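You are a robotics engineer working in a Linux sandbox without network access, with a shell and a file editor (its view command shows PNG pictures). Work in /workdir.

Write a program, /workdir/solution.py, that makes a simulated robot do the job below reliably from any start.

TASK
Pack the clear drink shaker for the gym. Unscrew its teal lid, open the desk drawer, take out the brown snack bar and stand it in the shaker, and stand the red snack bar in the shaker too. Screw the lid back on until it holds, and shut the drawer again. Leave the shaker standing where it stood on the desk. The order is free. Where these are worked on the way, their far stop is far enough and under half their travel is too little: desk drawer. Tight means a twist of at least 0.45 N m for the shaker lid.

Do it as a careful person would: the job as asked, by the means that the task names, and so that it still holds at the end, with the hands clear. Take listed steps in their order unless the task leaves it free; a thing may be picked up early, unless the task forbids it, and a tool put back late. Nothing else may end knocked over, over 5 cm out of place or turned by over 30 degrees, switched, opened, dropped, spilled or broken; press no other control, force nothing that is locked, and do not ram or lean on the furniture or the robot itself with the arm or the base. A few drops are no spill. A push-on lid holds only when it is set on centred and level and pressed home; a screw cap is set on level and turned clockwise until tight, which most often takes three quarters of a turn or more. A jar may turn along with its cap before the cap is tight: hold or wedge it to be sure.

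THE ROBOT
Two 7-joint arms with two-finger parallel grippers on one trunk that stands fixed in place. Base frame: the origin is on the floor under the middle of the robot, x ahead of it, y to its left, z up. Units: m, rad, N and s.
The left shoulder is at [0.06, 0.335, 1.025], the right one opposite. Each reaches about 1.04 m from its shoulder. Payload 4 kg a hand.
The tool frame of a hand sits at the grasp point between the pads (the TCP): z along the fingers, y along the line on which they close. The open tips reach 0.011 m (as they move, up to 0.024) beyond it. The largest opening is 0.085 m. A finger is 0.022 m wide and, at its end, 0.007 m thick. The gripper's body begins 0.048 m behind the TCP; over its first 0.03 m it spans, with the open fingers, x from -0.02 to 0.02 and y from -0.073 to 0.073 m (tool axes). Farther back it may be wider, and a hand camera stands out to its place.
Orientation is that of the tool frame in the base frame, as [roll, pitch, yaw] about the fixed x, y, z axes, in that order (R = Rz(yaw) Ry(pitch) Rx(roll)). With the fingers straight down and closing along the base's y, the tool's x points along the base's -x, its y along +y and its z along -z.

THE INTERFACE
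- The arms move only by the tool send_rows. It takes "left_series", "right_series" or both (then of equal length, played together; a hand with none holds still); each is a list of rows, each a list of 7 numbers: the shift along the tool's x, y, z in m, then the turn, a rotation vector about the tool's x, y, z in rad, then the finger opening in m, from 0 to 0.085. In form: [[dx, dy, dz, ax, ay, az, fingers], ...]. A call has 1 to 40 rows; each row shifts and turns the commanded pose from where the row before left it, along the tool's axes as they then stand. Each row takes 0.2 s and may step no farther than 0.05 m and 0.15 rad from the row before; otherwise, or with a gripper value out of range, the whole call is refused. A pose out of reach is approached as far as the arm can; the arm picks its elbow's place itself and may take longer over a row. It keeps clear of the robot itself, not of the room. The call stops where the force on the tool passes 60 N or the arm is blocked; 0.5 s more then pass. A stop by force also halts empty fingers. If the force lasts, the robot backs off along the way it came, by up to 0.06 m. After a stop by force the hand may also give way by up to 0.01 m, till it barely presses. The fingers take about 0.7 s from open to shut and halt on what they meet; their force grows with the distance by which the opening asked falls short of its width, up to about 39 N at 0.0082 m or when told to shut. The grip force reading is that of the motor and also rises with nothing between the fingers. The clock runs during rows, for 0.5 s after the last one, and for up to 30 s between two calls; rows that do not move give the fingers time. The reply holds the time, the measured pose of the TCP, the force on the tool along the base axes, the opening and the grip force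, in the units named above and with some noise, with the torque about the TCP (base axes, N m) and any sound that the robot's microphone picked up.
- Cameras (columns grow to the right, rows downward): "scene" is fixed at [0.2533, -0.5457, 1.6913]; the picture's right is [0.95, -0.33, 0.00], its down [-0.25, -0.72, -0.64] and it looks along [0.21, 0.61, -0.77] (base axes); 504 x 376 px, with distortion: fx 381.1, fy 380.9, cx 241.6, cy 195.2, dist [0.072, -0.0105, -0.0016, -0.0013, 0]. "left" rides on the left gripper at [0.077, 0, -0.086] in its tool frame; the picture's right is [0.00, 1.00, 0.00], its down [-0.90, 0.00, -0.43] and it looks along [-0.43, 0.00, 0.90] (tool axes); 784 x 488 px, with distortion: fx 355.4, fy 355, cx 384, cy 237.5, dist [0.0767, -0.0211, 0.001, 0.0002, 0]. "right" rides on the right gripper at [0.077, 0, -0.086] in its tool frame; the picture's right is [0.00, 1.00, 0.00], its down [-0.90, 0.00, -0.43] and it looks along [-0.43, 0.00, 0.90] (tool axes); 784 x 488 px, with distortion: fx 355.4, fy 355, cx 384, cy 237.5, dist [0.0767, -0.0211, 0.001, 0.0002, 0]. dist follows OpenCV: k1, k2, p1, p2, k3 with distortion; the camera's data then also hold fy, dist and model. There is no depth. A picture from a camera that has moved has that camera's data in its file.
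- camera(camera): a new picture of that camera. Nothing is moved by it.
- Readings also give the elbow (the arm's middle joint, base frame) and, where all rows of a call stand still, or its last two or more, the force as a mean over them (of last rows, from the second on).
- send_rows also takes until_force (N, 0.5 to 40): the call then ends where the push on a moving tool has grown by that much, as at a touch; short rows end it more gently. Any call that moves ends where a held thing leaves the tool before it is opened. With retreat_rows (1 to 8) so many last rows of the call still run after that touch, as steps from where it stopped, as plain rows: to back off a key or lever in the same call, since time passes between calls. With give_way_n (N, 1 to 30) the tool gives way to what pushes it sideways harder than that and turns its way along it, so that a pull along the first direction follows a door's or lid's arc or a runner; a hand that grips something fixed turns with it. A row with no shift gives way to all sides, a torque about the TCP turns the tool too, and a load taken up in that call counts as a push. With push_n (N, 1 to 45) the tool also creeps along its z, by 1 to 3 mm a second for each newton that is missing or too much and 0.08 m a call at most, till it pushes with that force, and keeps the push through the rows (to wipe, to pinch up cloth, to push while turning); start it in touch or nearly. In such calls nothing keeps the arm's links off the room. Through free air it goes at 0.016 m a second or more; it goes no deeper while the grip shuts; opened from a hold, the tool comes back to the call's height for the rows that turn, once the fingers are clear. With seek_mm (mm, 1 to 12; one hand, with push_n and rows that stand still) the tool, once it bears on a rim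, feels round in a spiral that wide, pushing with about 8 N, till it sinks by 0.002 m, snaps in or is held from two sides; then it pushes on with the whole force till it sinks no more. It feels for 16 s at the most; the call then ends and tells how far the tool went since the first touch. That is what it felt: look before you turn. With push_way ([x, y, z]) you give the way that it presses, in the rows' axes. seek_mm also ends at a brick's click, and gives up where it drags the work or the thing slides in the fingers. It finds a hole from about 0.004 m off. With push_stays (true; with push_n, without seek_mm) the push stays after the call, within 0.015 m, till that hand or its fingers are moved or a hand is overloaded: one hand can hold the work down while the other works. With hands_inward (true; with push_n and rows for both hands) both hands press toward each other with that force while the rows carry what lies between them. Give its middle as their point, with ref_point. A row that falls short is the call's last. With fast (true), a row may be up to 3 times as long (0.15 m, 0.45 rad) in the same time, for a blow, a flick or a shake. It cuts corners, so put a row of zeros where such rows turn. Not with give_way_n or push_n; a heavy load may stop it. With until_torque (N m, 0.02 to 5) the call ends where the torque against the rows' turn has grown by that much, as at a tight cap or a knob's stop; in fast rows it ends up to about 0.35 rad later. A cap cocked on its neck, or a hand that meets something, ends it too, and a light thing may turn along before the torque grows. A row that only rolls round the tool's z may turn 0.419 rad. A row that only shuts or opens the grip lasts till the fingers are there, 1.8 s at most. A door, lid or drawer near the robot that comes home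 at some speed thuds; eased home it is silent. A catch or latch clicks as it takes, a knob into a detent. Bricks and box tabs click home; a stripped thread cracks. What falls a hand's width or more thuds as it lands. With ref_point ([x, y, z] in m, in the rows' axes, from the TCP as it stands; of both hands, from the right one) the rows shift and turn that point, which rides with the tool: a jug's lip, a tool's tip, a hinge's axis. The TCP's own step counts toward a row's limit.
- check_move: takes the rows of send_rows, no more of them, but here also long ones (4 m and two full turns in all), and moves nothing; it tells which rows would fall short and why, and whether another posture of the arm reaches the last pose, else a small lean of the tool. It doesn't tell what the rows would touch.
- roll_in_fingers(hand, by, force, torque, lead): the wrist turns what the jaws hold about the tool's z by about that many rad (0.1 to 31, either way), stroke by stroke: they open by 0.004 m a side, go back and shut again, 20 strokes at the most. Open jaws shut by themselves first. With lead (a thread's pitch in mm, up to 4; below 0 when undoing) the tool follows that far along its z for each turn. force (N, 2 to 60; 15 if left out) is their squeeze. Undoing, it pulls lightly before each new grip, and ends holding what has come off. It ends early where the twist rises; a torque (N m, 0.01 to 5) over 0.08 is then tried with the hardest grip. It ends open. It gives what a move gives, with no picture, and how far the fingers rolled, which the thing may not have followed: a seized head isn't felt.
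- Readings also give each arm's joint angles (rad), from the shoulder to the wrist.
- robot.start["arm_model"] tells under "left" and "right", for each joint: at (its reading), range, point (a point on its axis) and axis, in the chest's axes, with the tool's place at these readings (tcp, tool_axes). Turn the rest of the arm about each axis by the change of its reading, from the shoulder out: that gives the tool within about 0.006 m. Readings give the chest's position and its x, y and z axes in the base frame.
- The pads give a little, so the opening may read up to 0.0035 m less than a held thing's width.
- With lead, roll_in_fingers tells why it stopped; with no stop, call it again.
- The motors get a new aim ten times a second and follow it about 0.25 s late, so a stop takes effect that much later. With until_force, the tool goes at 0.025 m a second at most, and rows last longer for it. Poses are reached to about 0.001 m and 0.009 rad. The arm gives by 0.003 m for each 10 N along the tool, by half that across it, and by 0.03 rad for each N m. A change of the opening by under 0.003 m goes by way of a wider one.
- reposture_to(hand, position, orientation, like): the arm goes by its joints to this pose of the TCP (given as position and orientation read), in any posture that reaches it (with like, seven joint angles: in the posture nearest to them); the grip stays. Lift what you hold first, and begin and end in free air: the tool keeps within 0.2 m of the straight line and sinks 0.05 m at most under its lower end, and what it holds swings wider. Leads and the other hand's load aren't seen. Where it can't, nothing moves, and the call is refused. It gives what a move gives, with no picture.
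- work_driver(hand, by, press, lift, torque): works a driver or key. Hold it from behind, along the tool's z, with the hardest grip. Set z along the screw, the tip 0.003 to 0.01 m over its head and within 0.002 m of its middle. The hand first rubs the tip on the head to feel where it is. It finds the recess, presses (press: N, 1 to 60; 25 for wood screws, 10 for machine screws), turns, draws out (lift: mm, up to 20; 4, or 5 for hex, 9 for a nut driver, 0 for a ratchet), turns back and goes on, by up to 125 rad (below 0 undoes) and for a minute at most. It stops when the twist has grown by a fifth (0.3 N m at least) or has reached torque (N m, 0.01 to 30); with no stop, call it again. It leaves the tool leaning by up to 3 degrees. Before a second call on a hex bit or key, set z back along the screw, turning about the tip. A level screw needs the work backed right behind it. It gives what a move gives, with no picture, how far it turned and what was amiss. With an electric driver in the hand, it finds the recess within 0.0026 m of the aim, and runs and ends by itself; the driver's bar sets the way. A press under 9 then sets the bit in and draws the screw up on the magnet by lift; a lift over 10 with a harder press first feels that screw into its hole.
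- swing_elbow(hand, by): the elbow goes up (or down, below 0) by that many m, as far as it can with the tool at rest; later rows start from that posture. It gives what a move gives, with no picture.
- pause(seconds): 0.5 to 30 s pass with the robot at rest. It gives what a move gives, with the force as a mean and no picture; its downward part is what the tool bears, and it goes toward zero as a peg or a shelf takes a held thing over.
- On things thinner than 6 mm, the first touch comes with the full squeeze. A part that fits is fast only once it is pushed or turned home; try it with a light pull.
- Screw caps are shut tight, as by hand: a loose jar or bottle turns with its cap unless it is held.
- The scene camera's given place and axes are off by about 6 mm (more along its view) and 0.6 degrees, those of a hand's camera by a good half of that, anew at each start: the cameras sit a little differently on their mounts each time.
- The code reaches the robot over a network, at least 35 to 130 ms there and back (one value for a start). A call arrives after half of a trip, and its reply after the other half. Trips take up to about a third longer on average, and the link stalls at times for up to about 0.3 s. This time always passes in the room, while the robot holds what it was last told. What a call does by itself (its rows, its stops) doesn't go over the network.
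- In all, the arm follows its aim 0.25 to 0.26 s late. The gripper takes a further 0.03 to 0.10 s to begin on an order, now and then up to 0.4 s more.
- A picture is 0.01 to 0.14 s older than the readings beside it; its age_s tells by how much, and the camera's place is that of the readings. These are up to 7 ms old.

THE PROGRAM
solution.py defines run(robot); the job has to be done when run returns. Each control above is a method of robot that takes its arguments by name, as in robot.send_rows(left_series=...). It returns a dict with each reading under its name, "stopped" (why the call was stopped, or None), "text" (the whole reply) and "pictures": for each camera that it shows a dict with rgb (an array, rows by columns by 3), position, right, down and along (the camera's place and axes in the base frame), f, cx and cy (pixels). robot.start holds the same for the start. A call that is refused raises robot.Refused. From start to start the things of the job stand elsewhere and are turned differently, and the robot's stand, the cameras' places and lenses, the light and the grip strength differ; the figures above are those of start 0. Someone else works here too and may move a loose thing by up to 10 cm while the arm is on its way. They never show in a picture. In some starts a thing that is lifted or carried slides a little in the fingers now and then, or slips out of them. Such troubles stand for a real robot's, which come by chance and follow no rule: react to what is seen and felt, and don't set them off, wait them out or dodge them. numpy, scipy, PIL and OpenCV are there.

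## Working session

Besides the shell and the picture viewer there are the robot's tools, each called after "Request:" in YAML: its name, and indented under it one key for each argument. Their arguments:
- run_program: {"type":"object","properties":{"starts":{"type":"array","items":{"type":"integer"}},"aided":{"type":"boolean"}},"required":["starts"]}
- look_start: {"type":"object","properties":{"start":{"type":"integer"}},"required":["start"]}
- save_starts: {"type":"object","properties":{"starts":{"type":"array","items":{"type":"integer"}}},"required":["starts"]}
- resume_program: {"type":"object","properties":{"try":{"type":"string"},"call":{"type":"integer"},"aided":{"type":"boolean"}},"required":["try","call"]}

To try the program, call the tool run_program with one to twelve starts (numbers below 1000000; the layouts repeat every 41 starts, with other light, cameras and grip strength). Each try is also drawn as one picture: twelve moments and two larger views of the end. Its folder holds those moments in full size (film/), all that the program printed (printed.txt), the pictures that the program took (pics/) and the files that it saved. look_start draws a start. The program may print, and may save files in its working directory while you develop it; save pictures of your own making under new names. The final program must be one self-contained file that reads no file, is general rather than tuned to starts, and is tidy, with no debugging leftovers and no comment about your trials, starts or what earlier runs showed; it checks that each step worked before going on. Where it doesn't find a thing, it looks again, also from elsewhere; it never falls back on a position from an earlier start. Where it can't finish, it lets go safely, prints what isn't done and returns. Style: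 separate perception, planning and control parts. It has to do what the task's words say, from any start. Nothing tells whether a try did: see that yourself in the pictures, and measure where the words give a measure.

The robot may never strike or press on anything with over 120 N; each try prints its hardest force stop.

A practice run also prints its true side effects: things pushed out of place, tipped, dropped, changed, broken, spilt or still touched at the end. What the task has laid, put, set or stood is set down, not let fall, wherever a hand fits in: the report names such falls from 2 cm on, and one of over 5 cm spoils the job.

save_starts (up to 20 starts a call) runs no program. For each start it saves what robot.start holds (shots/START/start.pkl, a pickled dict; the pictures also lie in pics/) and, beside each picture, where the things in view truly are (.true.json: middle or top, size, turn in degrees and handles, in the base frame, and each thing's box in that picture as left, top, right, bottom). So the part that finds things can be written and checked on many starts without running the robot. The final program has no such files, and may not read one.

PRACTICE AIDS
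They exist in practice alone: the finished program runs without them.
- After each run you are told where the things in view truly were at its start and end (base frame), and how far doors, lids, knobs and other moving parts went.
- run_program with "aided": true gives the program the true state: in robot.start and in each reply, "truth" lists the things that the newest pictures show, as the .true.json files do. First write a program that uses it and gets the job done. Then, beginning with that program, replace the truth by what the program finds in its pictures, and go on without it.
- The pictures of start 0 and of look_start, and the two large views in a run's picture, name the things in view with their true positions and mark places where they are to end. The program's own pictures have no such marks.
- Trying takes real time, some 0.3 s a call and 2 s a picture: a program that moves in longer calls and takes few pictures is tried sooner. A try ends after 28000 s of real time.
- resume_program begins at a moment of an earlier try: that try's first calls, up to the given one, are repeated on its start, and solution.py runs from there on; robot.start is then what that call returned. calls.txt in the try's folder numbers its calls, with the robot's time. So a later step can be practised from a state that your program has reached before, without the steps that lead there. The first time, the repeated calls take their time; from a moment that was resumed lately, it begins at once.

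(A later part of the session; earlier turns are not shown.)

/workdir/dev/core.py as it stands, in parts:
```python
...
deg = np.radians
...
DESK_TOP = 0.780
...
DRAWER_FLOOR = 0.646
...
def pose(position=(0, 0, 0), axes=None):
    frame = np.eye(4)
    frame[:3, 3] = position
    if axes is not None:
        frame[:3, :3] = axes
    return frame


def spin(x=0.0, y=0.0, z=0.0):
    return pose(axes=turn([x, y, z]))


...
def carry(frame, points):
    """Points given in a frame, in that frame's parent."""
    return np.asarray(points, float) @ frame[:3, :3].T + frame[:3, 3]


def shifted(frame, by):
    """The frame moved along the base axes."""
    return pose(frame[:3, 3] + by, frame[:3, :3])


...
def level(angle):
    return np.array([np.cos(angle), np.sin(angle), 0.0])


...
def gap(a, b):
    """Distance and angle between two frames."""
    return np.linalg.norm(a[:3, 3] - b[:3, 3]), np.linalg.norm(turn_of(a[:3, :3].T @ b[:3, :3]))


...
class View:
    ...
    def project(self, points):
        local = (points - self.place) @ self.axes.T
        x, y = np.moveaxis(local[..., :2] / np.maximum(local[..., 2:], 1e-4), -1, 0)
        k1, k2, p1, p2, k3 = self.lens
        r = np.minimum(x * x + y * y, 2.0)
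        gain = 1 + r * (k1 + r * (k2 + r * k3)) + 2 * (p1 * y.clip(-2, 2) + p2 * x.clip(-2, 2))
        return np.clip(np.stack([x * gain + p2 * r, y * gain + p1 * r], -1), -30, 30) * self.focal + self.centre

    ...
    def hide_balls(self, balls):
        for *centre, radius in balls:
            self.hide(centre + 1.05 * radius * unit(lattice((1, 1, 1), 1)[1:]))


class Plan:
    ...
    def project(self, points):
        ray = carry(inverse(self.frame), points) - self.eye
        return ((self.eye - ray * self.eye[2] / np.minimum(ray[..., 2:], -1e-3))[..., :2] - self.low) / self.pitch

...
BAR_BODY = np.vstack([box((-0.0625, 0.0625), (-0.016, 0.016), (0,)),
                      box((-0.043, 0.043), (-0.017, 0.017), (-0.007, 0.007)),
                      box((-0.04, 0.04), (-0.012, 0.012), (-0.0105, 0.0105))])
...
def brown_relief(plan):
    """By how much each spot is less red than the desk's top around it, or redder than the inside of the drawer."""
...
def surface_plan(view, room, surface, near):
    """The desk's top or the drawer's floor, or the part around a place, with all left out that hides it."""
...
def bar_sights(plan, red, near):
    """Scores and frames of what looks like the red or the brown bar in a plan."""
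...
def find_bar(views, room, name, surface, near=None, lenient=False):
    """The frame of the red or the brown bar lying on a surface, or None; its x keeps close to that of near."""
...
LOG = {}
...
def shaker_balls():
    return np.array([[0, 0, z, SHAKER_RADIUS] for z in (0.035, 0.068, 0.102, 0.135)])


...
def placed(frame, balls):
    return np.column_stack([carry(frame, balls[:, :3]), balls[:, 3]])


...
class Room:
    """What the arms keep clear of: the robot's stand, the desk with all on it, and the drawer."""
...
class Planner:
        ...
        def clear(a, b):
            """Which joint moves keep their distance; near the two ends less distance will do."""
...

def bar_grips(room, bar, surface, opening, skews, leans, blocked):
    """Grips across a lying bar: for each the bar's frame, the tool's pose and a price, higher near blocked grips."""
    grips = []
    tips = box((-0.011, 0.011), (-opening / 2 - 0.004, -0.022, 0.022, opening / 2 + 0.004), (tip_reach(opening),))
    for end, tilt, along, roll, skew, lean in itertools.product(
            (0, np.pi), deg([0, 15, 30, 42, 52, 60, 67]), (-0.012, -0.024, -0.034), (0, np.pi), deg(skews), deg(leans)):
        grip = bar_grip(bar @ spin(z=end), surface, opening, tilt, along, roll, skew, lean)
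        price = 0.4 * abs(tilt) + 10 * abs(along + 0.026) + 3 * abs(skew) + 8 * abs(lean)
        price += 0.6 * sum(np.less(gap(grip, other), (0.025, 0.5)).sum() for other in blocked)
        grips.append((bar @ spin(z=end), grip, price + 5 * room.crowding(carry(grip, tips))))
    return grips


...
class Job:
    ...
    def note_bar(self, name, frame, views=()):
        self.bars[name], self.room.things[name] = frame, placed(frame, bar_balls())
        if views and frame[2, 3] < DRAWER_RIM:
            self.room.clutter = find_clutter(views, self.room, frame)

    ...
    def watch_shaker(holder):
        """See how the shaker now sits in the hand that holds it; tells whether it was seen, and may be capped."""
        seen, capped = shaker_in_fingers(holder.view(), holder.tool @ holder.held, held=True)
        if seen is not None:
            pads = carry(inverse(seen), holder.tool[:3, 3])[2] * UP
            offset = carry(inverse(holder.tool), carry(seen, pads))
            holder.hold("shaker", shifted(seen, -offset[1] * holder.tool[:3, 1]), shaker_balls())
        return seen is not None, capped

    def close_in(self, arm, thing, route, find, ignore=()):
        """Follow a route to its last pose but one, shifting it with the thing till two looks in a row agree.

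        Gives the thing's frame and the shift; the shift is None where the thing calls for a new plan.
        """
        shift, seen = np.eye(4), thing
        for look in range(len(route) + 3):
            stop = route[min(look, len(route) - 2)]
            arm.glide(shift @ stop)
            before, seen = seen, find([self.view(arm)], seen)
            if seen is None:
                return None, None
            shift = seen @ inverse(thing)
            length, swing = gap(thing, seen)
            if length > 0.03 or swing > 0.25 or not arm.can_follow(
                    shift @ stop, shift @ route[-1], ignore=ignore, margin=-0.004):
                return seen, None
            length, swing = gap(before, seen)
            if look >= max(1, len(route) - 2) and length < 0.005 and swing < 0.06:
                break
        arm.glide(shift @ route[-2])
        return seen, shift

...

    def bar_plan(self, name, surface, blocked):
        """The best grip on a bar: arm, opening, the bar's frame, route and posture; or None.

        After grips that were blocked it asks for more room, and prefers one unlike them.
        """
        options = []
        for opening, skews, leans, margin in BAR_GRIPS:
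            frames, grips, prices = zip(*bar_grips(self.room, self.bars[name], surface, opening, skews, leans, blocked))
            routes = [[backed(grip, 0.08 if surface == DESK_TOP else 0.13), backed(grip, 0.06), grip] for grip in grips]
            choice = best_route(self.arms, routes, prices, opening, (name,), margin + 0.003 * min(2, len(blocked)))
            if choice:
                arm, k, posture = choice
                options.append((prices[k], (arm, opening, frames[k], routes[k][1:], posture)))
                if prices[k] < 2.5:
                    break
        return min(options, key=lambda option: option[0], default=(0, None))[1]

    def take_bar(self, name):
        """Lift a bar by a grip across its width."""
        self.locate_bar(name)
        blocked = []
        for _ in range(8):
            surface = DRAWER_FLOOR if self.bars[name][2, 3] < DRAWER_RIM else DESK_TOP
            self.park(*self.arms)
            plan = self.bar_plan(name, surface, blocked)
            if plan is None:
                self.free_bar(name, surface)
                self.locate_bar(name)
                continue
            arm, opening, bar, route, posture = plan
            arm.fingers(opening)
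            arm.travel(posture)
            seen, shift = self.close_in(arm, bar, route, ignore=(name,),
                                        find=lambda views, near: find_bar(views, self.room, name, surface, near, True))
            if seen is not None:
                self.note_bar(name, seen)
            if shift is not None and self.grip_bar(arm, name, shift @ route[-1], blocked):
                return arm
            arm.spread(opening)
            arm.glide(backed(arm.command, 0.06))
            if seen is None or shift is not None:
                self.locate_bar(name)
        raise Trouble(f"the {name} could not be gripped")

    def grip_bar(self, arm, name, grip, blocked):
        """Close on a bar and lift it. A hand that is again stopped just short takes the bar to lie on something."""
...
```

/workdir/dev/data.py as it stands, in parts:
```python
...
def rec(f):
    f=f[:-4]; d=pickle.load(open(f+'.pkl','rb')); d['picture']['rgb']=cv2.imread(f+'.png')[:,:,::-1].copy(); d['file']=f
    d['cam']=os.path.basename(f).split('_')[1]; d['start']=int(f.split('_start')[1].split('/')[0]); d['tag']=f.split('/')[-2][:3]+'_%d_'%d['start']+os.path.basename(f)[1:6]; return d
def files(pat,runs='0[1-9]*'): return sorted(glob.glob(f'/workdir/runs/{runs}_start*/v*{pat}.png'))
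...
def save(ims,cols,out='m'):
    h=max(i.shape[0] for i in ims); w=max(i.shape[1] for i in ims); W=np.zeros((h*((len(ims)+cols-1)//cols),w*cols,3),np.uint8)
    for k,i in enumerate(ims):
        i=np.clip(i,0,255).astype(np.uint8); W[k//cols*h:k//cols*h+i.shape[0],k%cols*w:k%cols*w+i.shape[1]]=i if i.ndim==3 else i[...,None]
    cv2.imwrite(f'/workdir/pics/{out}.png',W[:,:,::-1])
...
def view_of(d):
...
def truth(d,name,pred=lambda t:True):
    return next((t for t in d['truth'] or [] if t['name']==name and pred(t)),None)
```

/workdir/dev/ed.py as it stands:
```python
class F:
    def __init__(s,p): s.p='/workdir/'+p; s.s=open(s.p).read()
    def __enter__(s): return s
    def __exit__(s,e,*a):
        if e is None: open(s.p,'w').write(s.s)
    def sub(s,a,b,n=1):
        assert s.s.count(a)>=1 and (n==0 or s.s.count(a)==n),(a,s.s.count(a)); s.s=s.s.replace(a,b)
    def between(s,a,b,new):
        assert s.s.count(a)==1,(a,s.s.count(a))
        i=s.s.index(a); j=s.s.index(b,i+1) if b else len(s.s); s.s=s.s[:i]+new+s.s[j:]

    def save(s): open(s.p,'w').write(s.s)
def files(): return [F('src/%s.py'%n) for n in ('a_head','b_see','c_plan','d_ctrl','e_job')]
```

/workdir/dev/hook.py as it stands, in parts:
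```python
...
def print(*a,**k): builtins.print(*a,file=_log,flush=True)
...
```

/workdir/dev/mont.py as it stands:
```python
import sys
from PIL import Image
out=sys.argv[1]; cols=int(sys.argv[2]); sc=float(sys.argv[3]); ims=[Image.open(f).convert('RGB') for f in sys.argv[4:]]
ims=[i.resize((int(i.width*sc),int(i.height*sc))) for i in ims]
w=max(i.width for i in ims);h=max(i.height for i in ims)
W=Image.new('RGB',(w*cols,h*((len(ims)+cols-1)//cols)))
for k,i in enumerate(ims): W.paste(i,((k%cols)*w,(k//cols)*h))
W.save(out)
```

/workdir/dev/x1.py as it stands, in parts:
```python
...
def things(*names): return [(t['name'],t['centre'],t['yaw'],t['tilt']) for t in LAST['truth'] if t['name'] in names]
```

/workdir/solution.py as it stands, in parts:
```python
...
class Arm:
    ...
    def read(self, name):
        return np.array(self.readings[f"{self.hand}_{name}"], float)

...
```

Request:
run_program:
  starts: [333,352,330,22,36,18]
  aided: true

```text
start 333: the program ran to its end; ended at 937 s after 458 calls; force stops 0; side effects: none; picture: runs/060_start333/film.png
truly, at the start (base frame, m): drink shaker middle [0.86, 0.247, 0.864], turned 65.0 degrees; desk drawer middle [0.895, 0.059, 0.661], slid to 0.0 (shut 0.0, open 0.3); snack bar middle [1.002, 0.161, 0.79], turned -63.0 degrees
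truly, at the end (base frame, m): drink shaker middle [0.863, 0.245, 0.864], turned 65.0 degrees; desk drawer middle [0.895, 0.059, 0.661], slid to 0.0 (shut 0.0, open 0.3); snack bar middle [0.868, 0.233, 0.845], turned -61.0 degrees; snack bar middle [0.857, 0.253, 0.843], turned 126.0 degrees
truly, parts that move: desk drawer slides from 0 (shut) to 300 (open) mm: 0 at the start, 0 to 300 on the way, 0 at the end; desk lamp switch slides from 0 (shut) to 4 (open) mm: -0 at the start, -0 to -0 on the way, -0 at the end; laptop lid turns from 0 (shut) to 125 (open) degrees: -0 at the start, -0 to -0 on the way, -0 at the end

start 352: the program ran to its end; ended at 1077 s after 528 calls; force stops 0; side effects: none; picture: runs/060_start352/film.png
truly, at the start (base frame, m): drink shaker middle [0.852, 0.344, 0.864], turned 70.0 degrees; desk drawer middle [0.945, 0.109, 0.661], slid to 0.0 (shut 0.0, open 0.3); snack bar middle [0.831, -0.01, 0.79], turned 99.0 degrees
truly, at the end (base frame, m): drink shaker middle [0.854, 0.344, 0.864], turned 71.0 degrees; desk drawer middle [0.945, 0.109, 0.661], slid to 0.0 (shut 0.0, open 0.3); snack bar middle [0.839, 0.352, 0.847], turned -90.0 degrees; snack bar middle [0.857, 0.333, 0.844], turned -91.0 degrees
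truly, parts that move: desk drawer slides from 0 (shut) to 300 (open) mm: 0 at the start, 0 to 300 on the way, 0 at the end; desk lamp switch slides from 0 (shut) to 4 (open) mm: -0 at the start, -0 to -0 on the way, -0 at the end; laptop lid turns from 0 (shut) to 125 (open) degrees: -0 at the start, -0 to -0 on the way, -0 at the end

start 330: the program ran to its end; ended at 873 s after 415 calls; force stops 0; side effects: none; picture: runs/060_start330/film.png
truly, at the start (base frame, m): drink shaker middle [0.813, 0.327, 0.864], turned -10.0 degrees; desk drawer middle [0.845, 0.009, 0.661], slid to 0.0 (shut 0.0, open 0.3); snack bar middle [0.917, -0.014, 0.79], turned -68.0 degrees
truly, at the end (base frame, m): drink shaker middle [0.814, 0.324, 0.864], turned -10.0 degrees; desk drawer middle [0.845, 0.009, 0.661], slid to 0.0 (shut 0.0, open 0.3); snack bar middle [0.827, 0.329, 0.844], turned 65.0 degrees; snack bar middle [0.807, 0.318, 0.843], turned 46.0 degrees
truly, parts that move: desk drawer slides from 0 (shut) to 300 (open) mm: 0 at the start, 0 to 300 on the way, 0 at the end; desk lamp switch slides from 0 (shut) to 4 (open) mm: -0 at the start, -0 to -0 on the way, -0 at the end; laptop lid turns from 0 (shut) to 125 (open) degrees: -0 at the start, -0 to -0 on the way, -0 at the end

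start 22: the program ran to its end; ended at 870 s after 441 calls; force stops 0; side effects: none; picture: runs/060_start22/film.png
truly, at the start (base frame, m): drink shaker middle [0.729, 0.191, 0.864], turned -175.0 degrees; desk drawer middle [0.845, 0.109, 0.661], slid to 0.0 (shut 0.0, open 0.3); snack bar middle [0.939, 0.111, 0.79], turned 148.0 degrees; shaker lid middle [0.729, 0.191, 0.941], turned -175.0 degrees
truly, at the end (base frame, m): drink shaker middle [0.729, 0.189, 0.864], turned -174.0 degrees; desk drawer middle [0.845, 0.109, 0.661], slid to 0.0 (shut 0.0, open 0.3); snack bar middle [0.722, 0.204, 0.846], turned 57.0 degrees; snack bar middle [0.727, 0.179, 0.844], turned -125.0 degrees
truly, parts that move: desk drawer slides from 0 (shut) to 300 (open) mm: 0 at the start, 0 to 300 on the way, 0 at the end; laptop lid turns from 0 (shut) to 125 (open) degrees: -0 at the start, -0 to -0 on the way, -0 at the end; desk lamp switch slides from 0 (shut) to 4 (open) mm: -0 at the start, -0 to -0 on the way, -0 at the end

start 36: the program ran to its end; ended at 887 s after 428 calls; force stops 0; side effects: none; picture: runs/060_start36/film.png
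truly, at the start (base frame, m): drink shaker middle [0.829, 0.152, 0.864], turned 12.0 degrees; desk drawer middle [0.895, 0.109, 0.661], slid to 0.0 (shut 0.0, open 0.3); snack bar middle [0.848, -0.003, 0.79], turned 133.0 degrees
truly, at the end (base frame, m): drink shaker middle [0.832, 0.152, 0.864], turned 14.0 degrees; desk drawer middle [0.895, 0.109, 0.661], slid to 0.0 (shut 0.0, open 0.3); snack bar middle [0.814, 0.157, 0.846], turned 109.0 degrees; snack bar middle [0.832, 0.14, 0.845], turned -64.0 degrees
truly, parts that move: desk drawer slides from 0 (shut) to 300 (open) mm: 0 at the start, 0 to 300 on the way, 0 at the end; laptop lid turns from 0 (shut) to 125 (open) degrees: -0 at the start, -0 to -0 on the way, -0 at the end; desk lamp switch slides from 0 (shut) to 4 (open) mm: -0 at the start, -0 to -0 on the way, -0 at the end

start 18: the program ran to its end; ended at 1077 s after 561 calls; force stops 0; side effects: none; picture: runs/060_start18/film.png
truly, at the start (base frame, m): drink shaker middle [0.795, 0.15, 0.864], turned -89.0 degrees; desk drawer middle [0.845, 0.009, 0.661], slid to 0.0 (shut 0.0, open 0.3); snack bar middle [0.995, 0.073, 0.79], turned -83.0 degrees
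truly, at the end (base frame, m): drink shaker middle [0.795, 0.15, 0.864], turned -97.0 degrees; desk drawer middle [0.845, 0.009, 0.661], slid to 0.0 (shut 0.0, open 0.3); snack bar middle [0.78, 0.141, 0.846], turned -87.0 degrees; snack bar middle [0.793, 0.164, 0.844], turned 101.0 degrees
truly, parts that move: desk drawer slides from 0 (shut) to 300 (open) mm: 0 at the start, 0 to 300 on the way, 0 at the end; laptop lid turns from 0 (shut) to 125 (open) degrees: -0 at the start, -0 to -0 on the way, -0 at the end; desk lamp switch slides from 0 (shut) to 4 (open) mm: -0 at the start, -0 to -0 on the way, -0 at the end
```

```bash
cd /workdir; dev/sm2 060 | cut -c1-170
```

```text
## 060_start18
118    MOVED snack bar (-70.0 -3.0 0.0) since 117 l send_rows free_bar/drag_bar hand at 0.05
140    MOVED snack bar (19.0 2.0 1.0) since 139 r send_rows take_bar/grip_bar hand at 0.05
299 !! pack/present the brown bar left the left hand | 
Trouble: the brown bar left the left hand.
329   see find_bar take_bar/close_in (15.4 2.2 -6.5) -7 deg ERR [1.96 1.27] 
348   see find_bar take_bar/close_in (23.6 0.4 -6.5) 9 deg ERR [1.72 1.27] 
350   see find_bar take_bar/close_in (23.1 0.9 -6.5) 9 deg ERR [1.81 1.27] 
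All done.
## 060_start22
120 !! ASIDE (782.5 -133.6) home (728.5 192.3)
331 !! stand_by/stand_by reposture_to was refused: it found no way there; nothing moved | 
All done.
## 060_start330
122 !! ASIDE (781.4 -228.6) home (813.3 326.9)
140    MOVED snack bar (6.0 4.0 1.0) since 139 l send_rows take_bar/grip_bar hand at 0.04
All done.
## 060_start333
116    MOVED snack bar (-24.0 -7.0 -1.0) since 115 l send_rows free_bar/drag_bar hand at 0.06
133    MOVED snack bar (-30.0 5.0 1.0) since 132 l send_rows free_bar/drag_bar hand at 0.07
164    MOVED snack bar (9.0 -3.0 1.0) since 163 r send_rows take_bar/grip_bar hand at 0.04
167 !! lift_bar/withdraw the red bar left the right hand | stopped in row 3 (right hand): the held thing left the tool; the comman
Trouble: the red bar left the right hand.
All done.
## 060_start352
124 !! ASIDE (942.1 225.4) home (852.4 343.2)
252 !! stand_by/stand_by the brown bar left the right hand | stopped (right hand): the held thing left the tool; the commanded pos
Trouble: the brown bar left the right hand.
264   see find_bar take_bar/close_in (104.9 98.3 0.5) 62 deg ERR [1.6  1.22] 
283   see find_bar take_bar/close_in (107.5 96.1 0.5) 63 deg ERR [1.6  1.53] 
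302   see find_bar take_bar/close_in (104.3 97.4 0.5) 63 deg ERR [1.61 1.52] 
420 !! stand_by/stand_by reposture_to was refused: it found no way there; nothing moved | 
All done.
## 060_start36
126 !! ASIDE (830.3 405.5) home (829.4 151.7)
All done.
2.30 2.14T| 2.30 2.14T| 2.30 2.14T| 2.30 2.13T| 2.30 2.12T| 2.30 2.14T| 
1 1 1 1 1 1 
```

```bash
cd /workdir; awk '$1>=250 && $1<=335' runs/060_start352/log.txt | grep -v '!! from' | cut -c1-150 | head -40; R=runs/060_start352; python dev/mont.py /tmp/m.png 3 0.6 $(ls $R/v25[0-9]*.png $R/v26*.png $R/v283*.png $R/v3[12]*.png | head -9); ls $R/v25[0-9]*.png $R/v26*.png $R/v283*.png $R/v3[12]*.png | head -9 | xargs -n1 basename; sed -n 452,582p src/b_see.py
```

```text
252 !! stand_by/stand_by the brown bar left the right hand | stopped (right hand): the held thing left the tool; the commanded pose is now the measure
259   see find_bar take_bar/locate_bar (-8.7 -4.6 0.5) -1 deg [1.97 1.46] 
259    PLAN brown bar 0 ('r', 0.058, 'lean -0', 'tilt 42')
264   see find_bar take_bar/close_in (104.9 98.3 0.5) 62 deg ERR [1.6  1.22] 
266    PLAN brown bar 0 ('l', 0.058, 'lean -0', 'tilt 30')
271   see find_bar take_bar/close_in None [1.11 1.01] 
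278   see find_bar take_bar/locate_bar (-9.7 -6.3 0.5) -0 deg [1.96 1.46] 
278    PLAN brown bar 0 ('r', 0.058, 'lean -0', 'tilt 42')
283   see find_bar take_bar/close_in (107.5 96.1 0.5) 63 deg ERR [1.6  1.53] 
285    PLAN brown bar 0 ('l', 0.058, 'lean -0', 'tilt 30')
290   see find_bar take_bar/close_in None [1.15 1.14] 
297   see find_bar take_bar/locate_bar (-9.1 -5.7 0.5) -0 deg [1.93 1.56] 
297    PLAN brown bar 0 ('r', 0.058, 'lean -0', 'tilt 42')
302   see find_bar take_bar/close_in (104.3 97.4 0.5) 63 deg ERR [1.61 1.52] 
304    PLAN brown bar 0 ('l', 0.058, 'lean -0', 'tilt 30')
309   see find_bar take_bar/close_in None [1.2 1.1] 
316   see find_bar take_bar/locate_bar (-11.2 -5.7 0.5) -1 deg [1.93 1.59] 
316    PLAN brown bar 0 ('r', 0.058, 'lean -0', 'tilt 30')
321   see find_bar take_bar/close_in (-1.0 -0.2 0.5) -1 deg [1.94 1.37] 
323   see find_bar take_bar/close_in (-0.9 0.1 0.5) -1 deg [1.98 1.42] 
326 r take_bar/grip_bar (874.5 -88.2 807.3) F [-0.7 -0.5 -0.6] Mz 0.02 w 33.9 
327    held r brown bar (-1.4 0.1 0.1) tilt 178 grip_bar/lift_bar F [-0.9 -0.2  0. ] [0.7 0.3 0. ]
v258_left_desk_views-overview.png
v259_right_desk_views-overview.png
v264_right_take_bar-close_in.png
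v283_right_take_bar-close_in.png
v315_left_desk_views-overview.png
v316_right_desk_views-overview.png
v321_right_take_bar-close_in.png
v323_right_take_bar-close_in.png

def brown_relief(plan):
    """By how much each spot is less red than the desk's top around it, or redder than the inside of the drawer."""
    tone = (-4 if plan.frame[2, 3] > DESK_TOP else 4) * np.log((plan.rgb[..., 0] + 10) / (plan.rgb[..., 1] + 10))
    tone = cv2.morphologyEx(tone, cv2.MORPH_CLOSE, disc(0.007 / plan.pitch))
    coarse = cv2.blur(np.where(plan.clear > 0, tone, tone.max()), (3, 3))[::3, ::3]
    ground = cv2.morphologyEx(coarse, cv2.MORPH_OPEN, disc(0.03 / plan.pitch))
    return (tone - cv2.resize(ground, None, fx=3, fy=3)[:len(tone), :tone.shape[1]]).clip(0) * plan.clear


def lettering(plan):
    """High on small light marks."""
    return cv2.morphologyEx(np.log(plan.rgb[..., 1] + 10), cv2.MORPH_TOPHAT, disc(0.012 / plan.pitch)) * plan.clear


def surface_plan(view, room, surface, near):
    """The desk's top or the drawer's floor, or the part around a place, with all left out that hides it."""
    front = DRAWER_FRONT + DRAWER_WALL - room.pulled
    low, high = ((-0.17, -0.7), (0.43, 0.6)) if surface == DESK_TOP else ((front, -DRAWER_HALF), (0.05, DRAWER_HALF))
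    if near is not None:
        middle = carry(inverse(room.desk), near[:3, 3])[:2]
        low, high = middle - 0.2, middle + 0.2
    plan = Plan(view, shifted(room.desk, (surface + BAR_THICK / 2) * UP), low, high, 0.0015)
    if surface == DESK_TOP:
        lamp = np.vstack([ring(0.12, z) + [*LAMP, 0] for z in (DESK_TOP, DESK_TOP + 0.02)])
        plan.clear *= plan.covered(carry(room.desk, DESK_OUTLINE * [0.96, 0.99, 1]))
        plan.clear *= 1 - plan.covered(carry(room.desk, lamp))
        for outline in (LAPTOP, CORD):
            plan.clear *= 1 - cv2.dilate(plan.covered(carry(room.desk, outline)), disc(0.03 / plan.pitch))
        for name in room.things.keys() & {"shaker", "lid"}:
            plan.clear *= 1 - plan.covered((room.things[name][:, None, :3] + room.things[name][:, None, 3:] * 1.3
                                            * unit(lattice((1, 1, 1), 1)[1:])).reshape(-1, 3))
    else:
        for height in (surface + BAR_THICK / 2, DRAWER_RIM):
            x, y = plan.crossings(height)
            plan.clear *= (x > front + 0.003) & (np.abs(y) < DRAWER_HALF - 0.003) & (x < DRAWER_BACK - room.pulled)
        for height in (DESK_LIP[1] + 0.002, DESK_TOP):
            plan.clear *= plan.crossings(height)[0] < DESK_LIP[0] - 0.002
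    return plan


def bar_candidates(plan, evidence):
    """The few frames at which a patch of a bar's size, which may be partly hidden, stands out most."""
    def mean(image, weights):
        return cv2.filter2D(image, -1, np.float32(weights / weights.sum()), borderType=cv2.BORDER_CONSTANT)

    evidence, clear = (cv2.blur(image, (3, 3))[::2, ::2] for image in (evidence, plan.clear))
    pitch = 2 * plan.pitch
    x, y = np.meshgrid(*[pitch * np.arange(-32, 33)] * 2)
    yaws, scores = deg(np.arange(0, 180, 10)), []
    for yaw in yaws:
        along, across = np.abs(x * np.cos(yaw) + y * np.sin(yaw)), np.abs(y * np.cos(yaw) - x * np.sin(yaw))
        inside = (along < 0.056) & (across < 0.016)
        beside = (along < 0.056) & (across > 0.026) & (across < 0.042)
        beyond = (along > 0.07) & (along < 0.09) & (across < 0.02)
        scores.append(mean(evidence, inside) / np.maximum(mean(clear, inside), 0.7)
                      - mean(evidence, beside / beside.sum() + beyond / beyond.sum()))
    scores, spots = np.array(scores), plan.spots[::2, ::2]
    for _ in range(3):
        k, row, column = np.unravel_index(scores.argmax(), scores.shape)
        apart = np.linalg.norm(spots - spots[row, column], axis=2)
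        rivals = scores * (apart < 0.05) * (np.abs(wrap(yaws - yaws[k], np.pi)) > deg(25))[:, None, None]
        for index in ((k, row, column), np.unravel_index(rivals.argmax(), rivals.shape)):
            if scores[index] > max(0.15, 0.85 * scores.max()):
                yield scores[index], plan.frame @ pose(spots[index[1:]]) @ spin(z=yaws[index[0]])
        scores[:, apart < 0.05] = 0


def fit_bar(plan, relief, frame, near):
    """Fit a bar's outline to a plan, leaning a little toward where it was; gives the frame and the match."""
    def familiar(frames):
        apart = np.inf if near is None else np.linalg.norm(frames[:, :2, 3] - near[:2, 3], axis=1)
        return 0.06 * np.exp(-(apart / 0.012) ** 2)

    for reach, step, count in ((2.5, 0.002, 6), (1.3, 0.001, 2)):
        along, across = (inverse(plan.frame) @ frame)[:2, :2].T
        edges = Edges.silhouette(plan, frame, BAR_BODY)
        sides = edges.facing([across, -across, along, -along])
        match = edges.strict_match(relief, reach, 0.15 * reach, sides, (1, 1, 0.4, 0.4))
        frame = settle(frame, lambda frames: match(frames) + familiar(frames),
                       (1.5 * step, step, 0, 0, 0, 15 * step), count)
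    return frame, match(frame[None])[0]


def bar_sights(plan, red, near):
    """Scores and frames of what looks like the red or the brown bar in a plan."""
    relief, letters = (red_relief if red else brown_relief)(plan), lettering(plan)
    evidence = 0.6 * np.tanh(relief / 0.5) + 0.5 * np.tanh(cv2.blur(letters, (5, 5)) / 0.15)
    for likeness, frame in bar_candidates(plan, evidence):
        frame, match = fit_bar(plan, relief, frame, near)
        face, whole = (plan.covered(carry(frame, body)) * plan.clear > 0 for body in (BAR_FACE, 0.8 * BAR_BODY))
        if face.sum() >= 100 and (np.percentile(hue(plan.rgb[whole]), 30) < 0.2) == red:
            yield 2 * likeness + match + 3 * min(letters[face].mean(), 0.2), frame


def find_bar(views, room, name, surface, near=None, lenient=False):
    """The frame of the red or the brown bar lying on a surface, or None; its x keeps close to that of near."""
    red = name == "red bar"
    plans = [surface_plan(view, room, surface, near) for view in views]
    options = [(score, frame) for plan in plans if plan.clear.sum() * plan.pitch ** 2 > 0.01
               for score, frame in bar_sights(plan, red, near)
               if all(gap(frame, decoy)[0] > 0.03 for decoy in room.decoys)]
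    LOG["bar"] = options
    score, frame = max(options, key=lambda option: option[0], default=(0, None))
    if score < (1.2 if red else 1.88) - 0.4 * lenient:
        return None
    return frame @ spin(z=np.pi) if near is not None and frame[:3, 0] @ near[:3, 0] < 0 else frame


def find_clutter(views, room, bar):
    """Points on the thin dark things that lie in the drawer beside the bar."""
    points = []
    for view in views:
        plan = surface_plan(view, room, DRAWER_FLOOR, None)
        size = disc(0.02 / plan.pitch)
        thin = cv2.morphologyEx(np.log(plan.rgb[..., 0] * plan.clear + 10), cv2.MORPH_BLACKHAT, size) > 0.3
        other = plan.clear * thin * (1 - cv2.dilate(plan.covered(carry(bar, BAR_BODY)), size))
        points.append(carry(plan.frame, plan.spots[::4, ::4][cv2.blur(other, (4, 4))[::4, ::4] > 0.5]))
    return np.vstack(points)


def bar_in_fingers(view, tool, bar):
    """The frame of a bar that is held by its fin and may have swung between the pads, or None."""
    pads = tool @ pose([0, 0, tip_reach(0) - BAR_FIN / 2])
    edges = Edges.silhouette(view, pads, carry(inverse(pads) @ bar, BAR_BODY * [0.87, 0.97, 1]))
    match = edges.strict_match(view.rgb, 2.5, 40, edges.facing([(1, 0), (-1, 0), (0, -1)]), (1, 1, 2))
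    swung = settle(pads, match, (0, 0, 0, 0.008, 0.012, 0), (0, 0, 0, 4, 28, 0))
    LOG["fin"] = match(swung[None])[0], *turn_of(pads[:3, :3].T @ swung[:3, :3])[:2]
    return swung @ inverse(pads) @ bar if match(swung[None])[0] > 0.35 else None
LOG = {}
```

View /tmp/m.png

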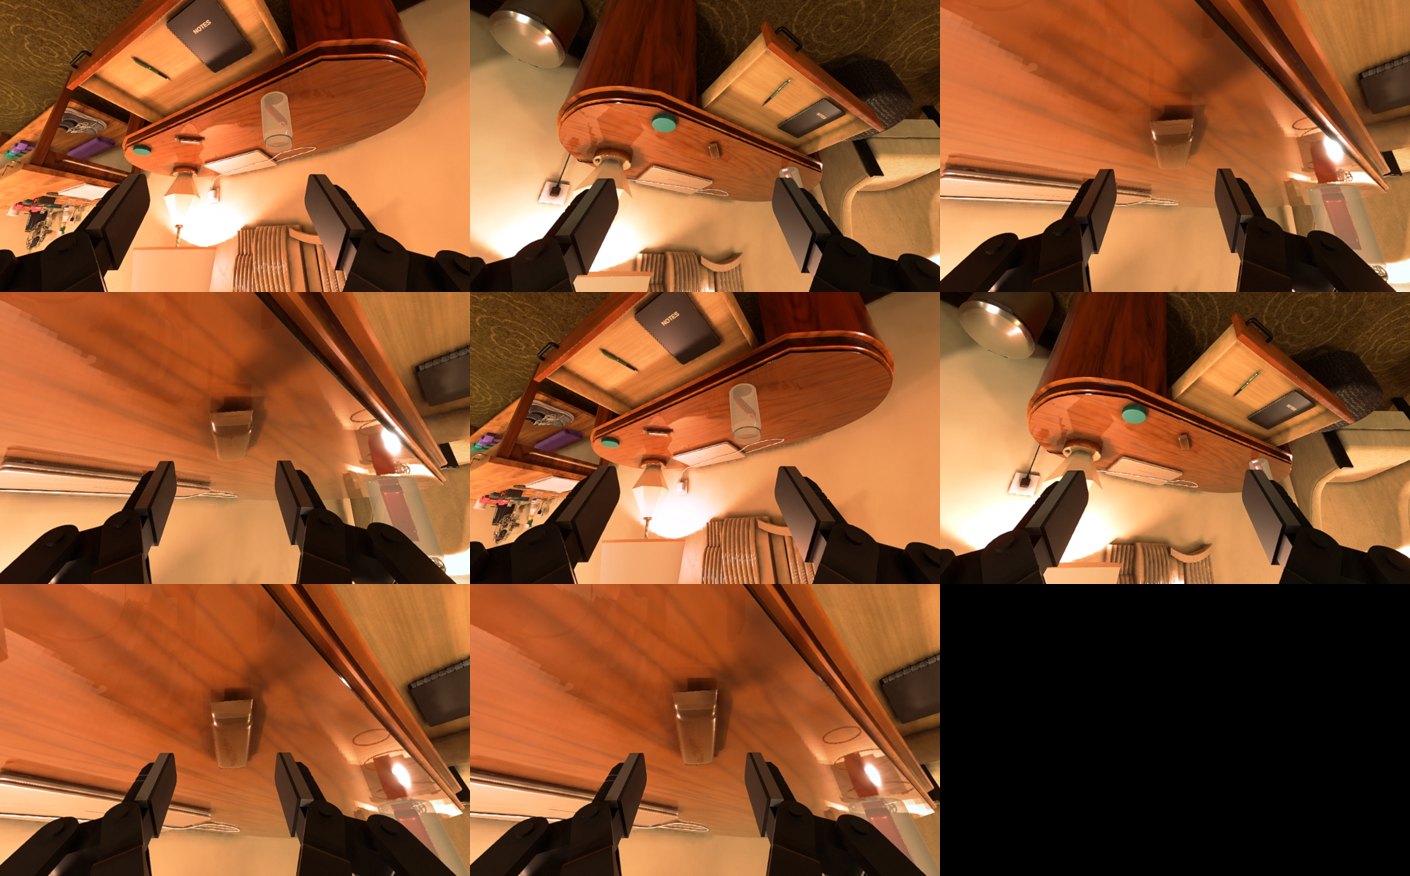

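```bash
cd /workdir/dev; cp core.py /tmp/core_old.py; cat > e51.py <<'E'
from ed import *
a,b,c,d,e=files()
b.sub('''    """The frame of the red or the brown bar lying on a surface, or None; its x keeps close to that of near."""
    red = name == "red bar"
''','''    """The frame of the red or the brown bar lying on a surface, or None; its x keeps close to that of near."""
    def rank(option):
        return option[0] + 0.4 * (near is not None and gap(option[1], near)[0] < 0.06)

    red = name == "red bar"
''')
b.sub('''    score, frame = max(options, key=lambda option: option[0], default=(0, None))
    if score < (1.2''','''    score, frame = max(options, key=rank, default=(0, None))
    if score < (1.2''')
e.sub('''    def bar_plan(self, name, surface, blocked):''','''    def bar_plan(self, name, surface, blocked, blind):''')
e.sub('''        After grips that were blocked it asks for more room, and prefers one unlike them.
''','''        After grips that were blocked it asks for more room. It prefers one unlike these and unlike the blind ones, on
        the way to which the bar was not seen.
''')
e.sub('''            frames, grips, prices = zip(*bar_grips(self.room, self.bars[name], surface, opening, skews, leans, blocked))
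''','''            frames, grips, prices = zip(*bar_grips(self.room, self.bars[name], surface, opening, skews, leans,
                                                   blocked + blind))
''')
e.sub("        blocked = []\n","        blocked, blind = [], []\n")
e.sub("self.bar_plan(name, surface, blocked)\n","self.bar_plan(name, surface, blocked, blind)\n")
e.sub('''            if seen is not None:
                self.note_bar(name, seen)
            if shift''','''            if seen is None:
                blind.append(route[-1])
            else:
                self.note_bar(name, seen)
            if shift''')
c.sub('''opening, skews, leans, blocked):
    """Grips across a lying bar: for each the bar's frame, the tool's pose and a price, higher near blocked grips."""''','''opening, skews, leans, failed):
    """Grips across a lying bar: for each the bar's frame, the tool's pose and a price, higher near failed grips."""''')
c.sub("for other in blocked)","for other in failed)")
b.save(); c.save(); e.save()
E
python e51.py && cd .. && ./build && cd dev && cat > tb5.py <<'E'
import os; os.environ['OMP_NUM_THREADS']='1'
from data import *
import core
cv2.setNumThreads(1); rng=np.random.default_rng(0); n=0; bad=[]
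for f in files('take_bar-close_in',sys.argv[1]):
    d=rec(f); v=view_of(d); v.hide_balls(d['other']); room=Room(); room.desk=d['desk']; room.pulled=d['pulled']
    c=[t for t in d['truth'] if t['name']=='snack bar' and t['centre'][2]<.81]
    if not c: continue
    aimp=carry(d['tool'],[0,0,.08]); t=min(c,key=lambda t:np.linalg.norm(t['centre']-aimp))
    if np.linalg.norm(t['centre']-aimp)>.12: continue
    s=truth(d,'drink shaker')
    if s: room.things['shaker']=placed(pose([*s['centre'][:2],DESK_TOP]),shaker_balls())
    surf=DESK_TOP if t['centre'][2]>.75 else DRAWER_FLOOR; name='brown bar' if d['packed'] or surf<.7 or '059_333' in d['tag'] else 'red bar'
    T=pose(t['centre'])@spin(z=deg(t['yaw'])); n+=1
    for off in (.008,.09):
        F=find_bar([v],room,name,surf,shifted(T,off*level(rng.uniform(0,7))),True)
        if F is None or gap(F,T)[0]>.03: print(d['tag'],name,off,None if F is None else round(gap(F,T)[0],3),[(round(float(a),2),round(gap(b,T)[0],2)) for a,b in core.LOG['bar']])
print(n,'pictures')
E
time (python tb5.py '060' & python tb5.py '059'; wait)
```

```text
060_18_331_l brown bar 0.008 None [(1.2, np.float64(0.14)), (1.13, np.float64(0.14)), (1.05, np.float64(0.13)), (0.95, np.float64(0.08)), (1.01, np.float64(0.02)), (0.95, np.float64(0.04))]
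060_18_331_l brown bar 0.09 None [(1.29, np.float64(0.16)), (1.16, np.float64(0.14)), (1.08, np.float64(0.12)), (0.99, np.float64(0.08)), (1.32, np.float64(0.02)), (0.97, np.float64(0.04))]
060_18_348_l brown bar 0.008 0.032 [(1.66, np.float64(0.03)), (1.27, np.float64(0.14)), (1.18, np.float64(0.1)), (1.1, np.float64(0.08))]
060_18_350_l brown bar 0.008 0.042 [(1.73, np.float64(0.04)), (1.27, np.float64(0.15)), (1.0, np.float64(0.14)), (1.18, np.float64(0.11)), (1.09, np.float64(0.08))]
060_18_350_l brown bar 0.09 0.036 [(1.79, np.float64(0.04)), (1.28, np.float64(0.15)), (0.99, np.float64(0.14)), (1.18, np.float64(0.11)), (1.11, np.float64(0.08))]
060_352_264_r brown bar 0.008 0.144 [(1.09, np.float64(0.18)), (1.6, np.float64(0.14)), (1.2, np.float64(0.12)), (1.14, np.float64(0.0))]
060_352_264_r brown bar 0.09 0.12 [(1.69, np.float64(0.12))]
060_352_283_r brown bar 0.008 0.144 [(1.64, np.float64(0.14)), (1.56, np.float64(0.11)), (1.13, np.float64(0.18)), (1.15, np.float64(0.2)), (1.15, np.float64(0.0))]
060_352_283_r brown bar 0.09 0.112 [(1.89, np.float64(0.11))]
060_352_302_r brown bar 0.008 0.11 [(1.54, np.float64(0.11)), (1.15, np.float64(0.19)), (1.13, np.float64(0.18)), (1.12, np.float64(0.0))]
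060_352_302_r brown bar 0.09 None [(1.39, np.float64(0.21)), (1.16, np.float64(0.26))]
40 pictures
059_328_191_r brown bar 0.09 0.063 [(1.82, np.float64(0.01)), (1.45, np.float64(0.06)), (1.52, np.float64(0.06)), (1.35, np.float64(0.06)), (1.1, np.float64(0.05))]
059_328_201_r brown bar 0.008 0.035 [(1.53, np.float64(0.06)), (1.8, np.float64(0.04)), (1.73, np.float64(0.01)), (1.62, np.float64(0.01)), (0.97, np.float64(0.04)), (1.02, np.float64(0.05))]
46 pictures
real	0m22.599s
user	0m41.115s
sys	0m0.802s
```

```bash
cd /workdir/dev; cat > e52.py <<'E'
from ed import *
a,b,c,d,e=files()
b.sub('''    def rank(option):
        return option[0] + 0.4 * (near is not None and gap(option[1], near)[0] < 0.06)

''','')
b.sub("key=rank,","key=lambda option: option[0],")
e.sub('''            if seen is None:
                blind.append(route[-1])
            else:
                self.note_bar(name, seen)
            if shift is not None and self.grip_bar(''','''            if seen is not None:
                self.note_bar(name, seen)
            if seen is None or gap(seen, bar)[0] > 0.06:
                blind.append(route[-1])
            elif shift is not None and self.grip_bar(''')
e.sub("the way to which the bar was not seen.","the way to which the bar was not seen in its place.")
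b.save(); e.save()
E
python e52.py && cd .. && ./build && cd dev && cat > x20.py <<'E'
from data import *
import core
ims=[]
for f in ['060_start352/v283','060_start352/v321','060_start18/v331','060_start18/v350']:
    d=rec(glob.glob('/workdir/runs/'+f+'*.png')[0]); v=view_of(d); room=Room(); room.desk=d['desk']; room.pulled=d['pulled']
    t=[t for t in d['truth'] if t['name']=='snack bar' and t['centre'][2]<.81][0]; T=pose(t['centre'])@spin(z=deg(t['yaw']))
    p=surface_plan(v,room,DESK_TOP,T); im=p.rgb.copy()*(.4+.6*p.clear[...,None])
    for s,F in bar_sights(p,False,T):
        h=cv2.convexHull(p.project(carry(F,BAR_BODY)).round().astype(np.int32)); cv2.polylines(im,[h],True,(0,255,0) if s>1.48 else (0,120,255),1)
    ims+=[cv2.resize(x,None,fx=1.3,fy=1.3) for x in (im,255*brown_relief(p))]
save(ims,4)
E
python x20.py
```

```text
(no output)
```

View /workdir/pics/m.png

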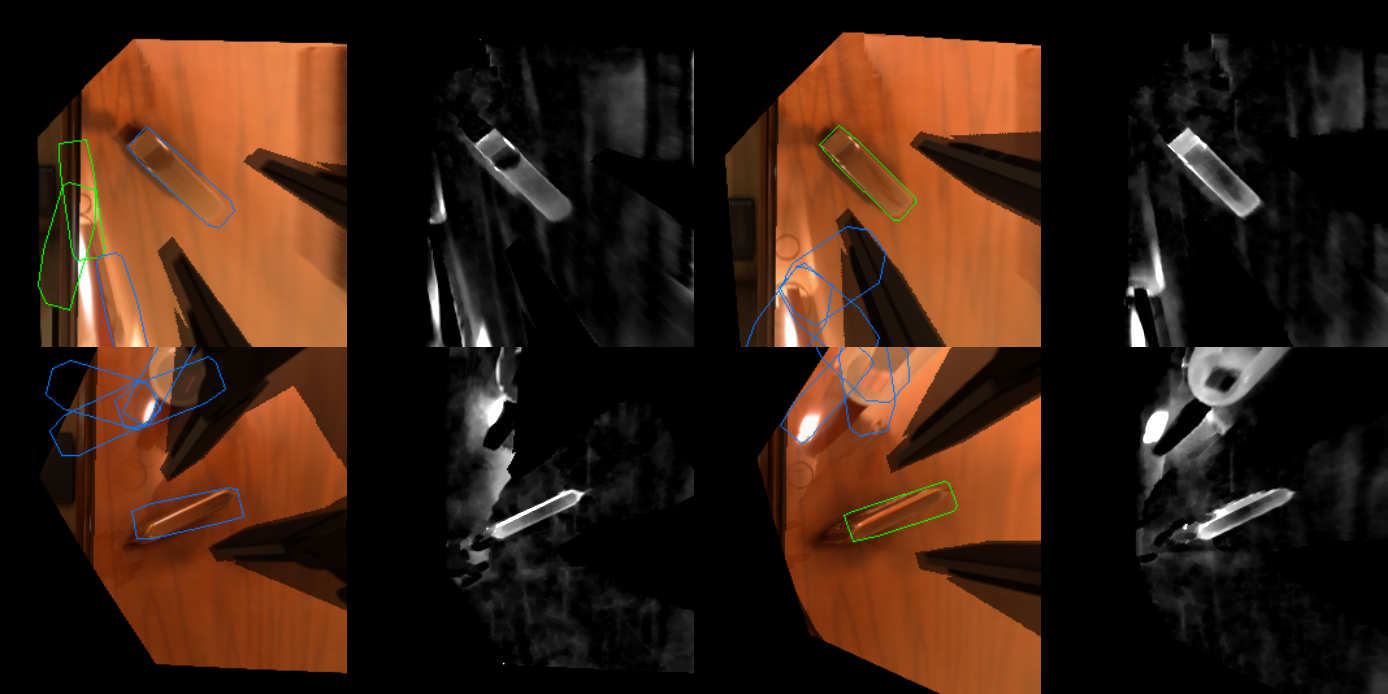

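```bash
cd /workdir/dev; seq 0 40 | xargs -P 2 -n 4 python dry2.py > /tmp/dry.txt 2>&1; grep -c . /tmp/dry.txt; grep -E 'FAIL|ROOM|OTHER|short|Error' /tmp/dry.txt | cut -c1-200; cd ..; ./build final; python -m py_compile solution.py; python -m pyflakes solution.py 2>&1 | head; wc -l solution.py; awk 'length>120{print FILENAME":"FNR": "length}' solution.py; grep -nE 'LOG|truth|open\(|pickle|imwrite|print\(|sleep|trial|debug' solution.py; grep -nE '^\s*#' solution.py | grep -v -- '-----\|=====' ; python - <<'E'
import ast,re
s=open('/workdir/solution.py').read(); t=ast.parse(s)
names=[n.name for n in ast.walk(t) if isinstance(n,(ast.FunctionDef,ast.ClassDef))]+[x.id for n in t.body if isinstance(n,ast.Assign) for y in n.targets for x in ast.walk(y) if isinstance(x,ast.Name)]
print('unused',[n for n in set(names) if len(re.findall(r'\b'+n+r'\b',s))<2])
E
```

```text
41
python3.13: No module named pyflakes
2367 solution.py
2342:            print(f"Trouble: {trouble}.")
2363:        print("Not done: " + ", ".join(undone) + "." if undone else "All done.")
16:# The gripper (m).
21:# The things of the job (m).
33:# The desk, in its own frame: origin on the floor under the middle of the shut
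34:# drawer, x into the desk, y to the left (m).
308:# Straight edges of a fully open finger's pad, in the tool frame: start and end of each.
807:# Balls (x, y, z, radius) that cover the hand, in the tool frame.
902:# Joint moves keep the fingers from pointing up by more than this.
1387:# The kinds of grip on a lying bar, the surest first: opening, skews, leans and the clearance asked.
unused []
```

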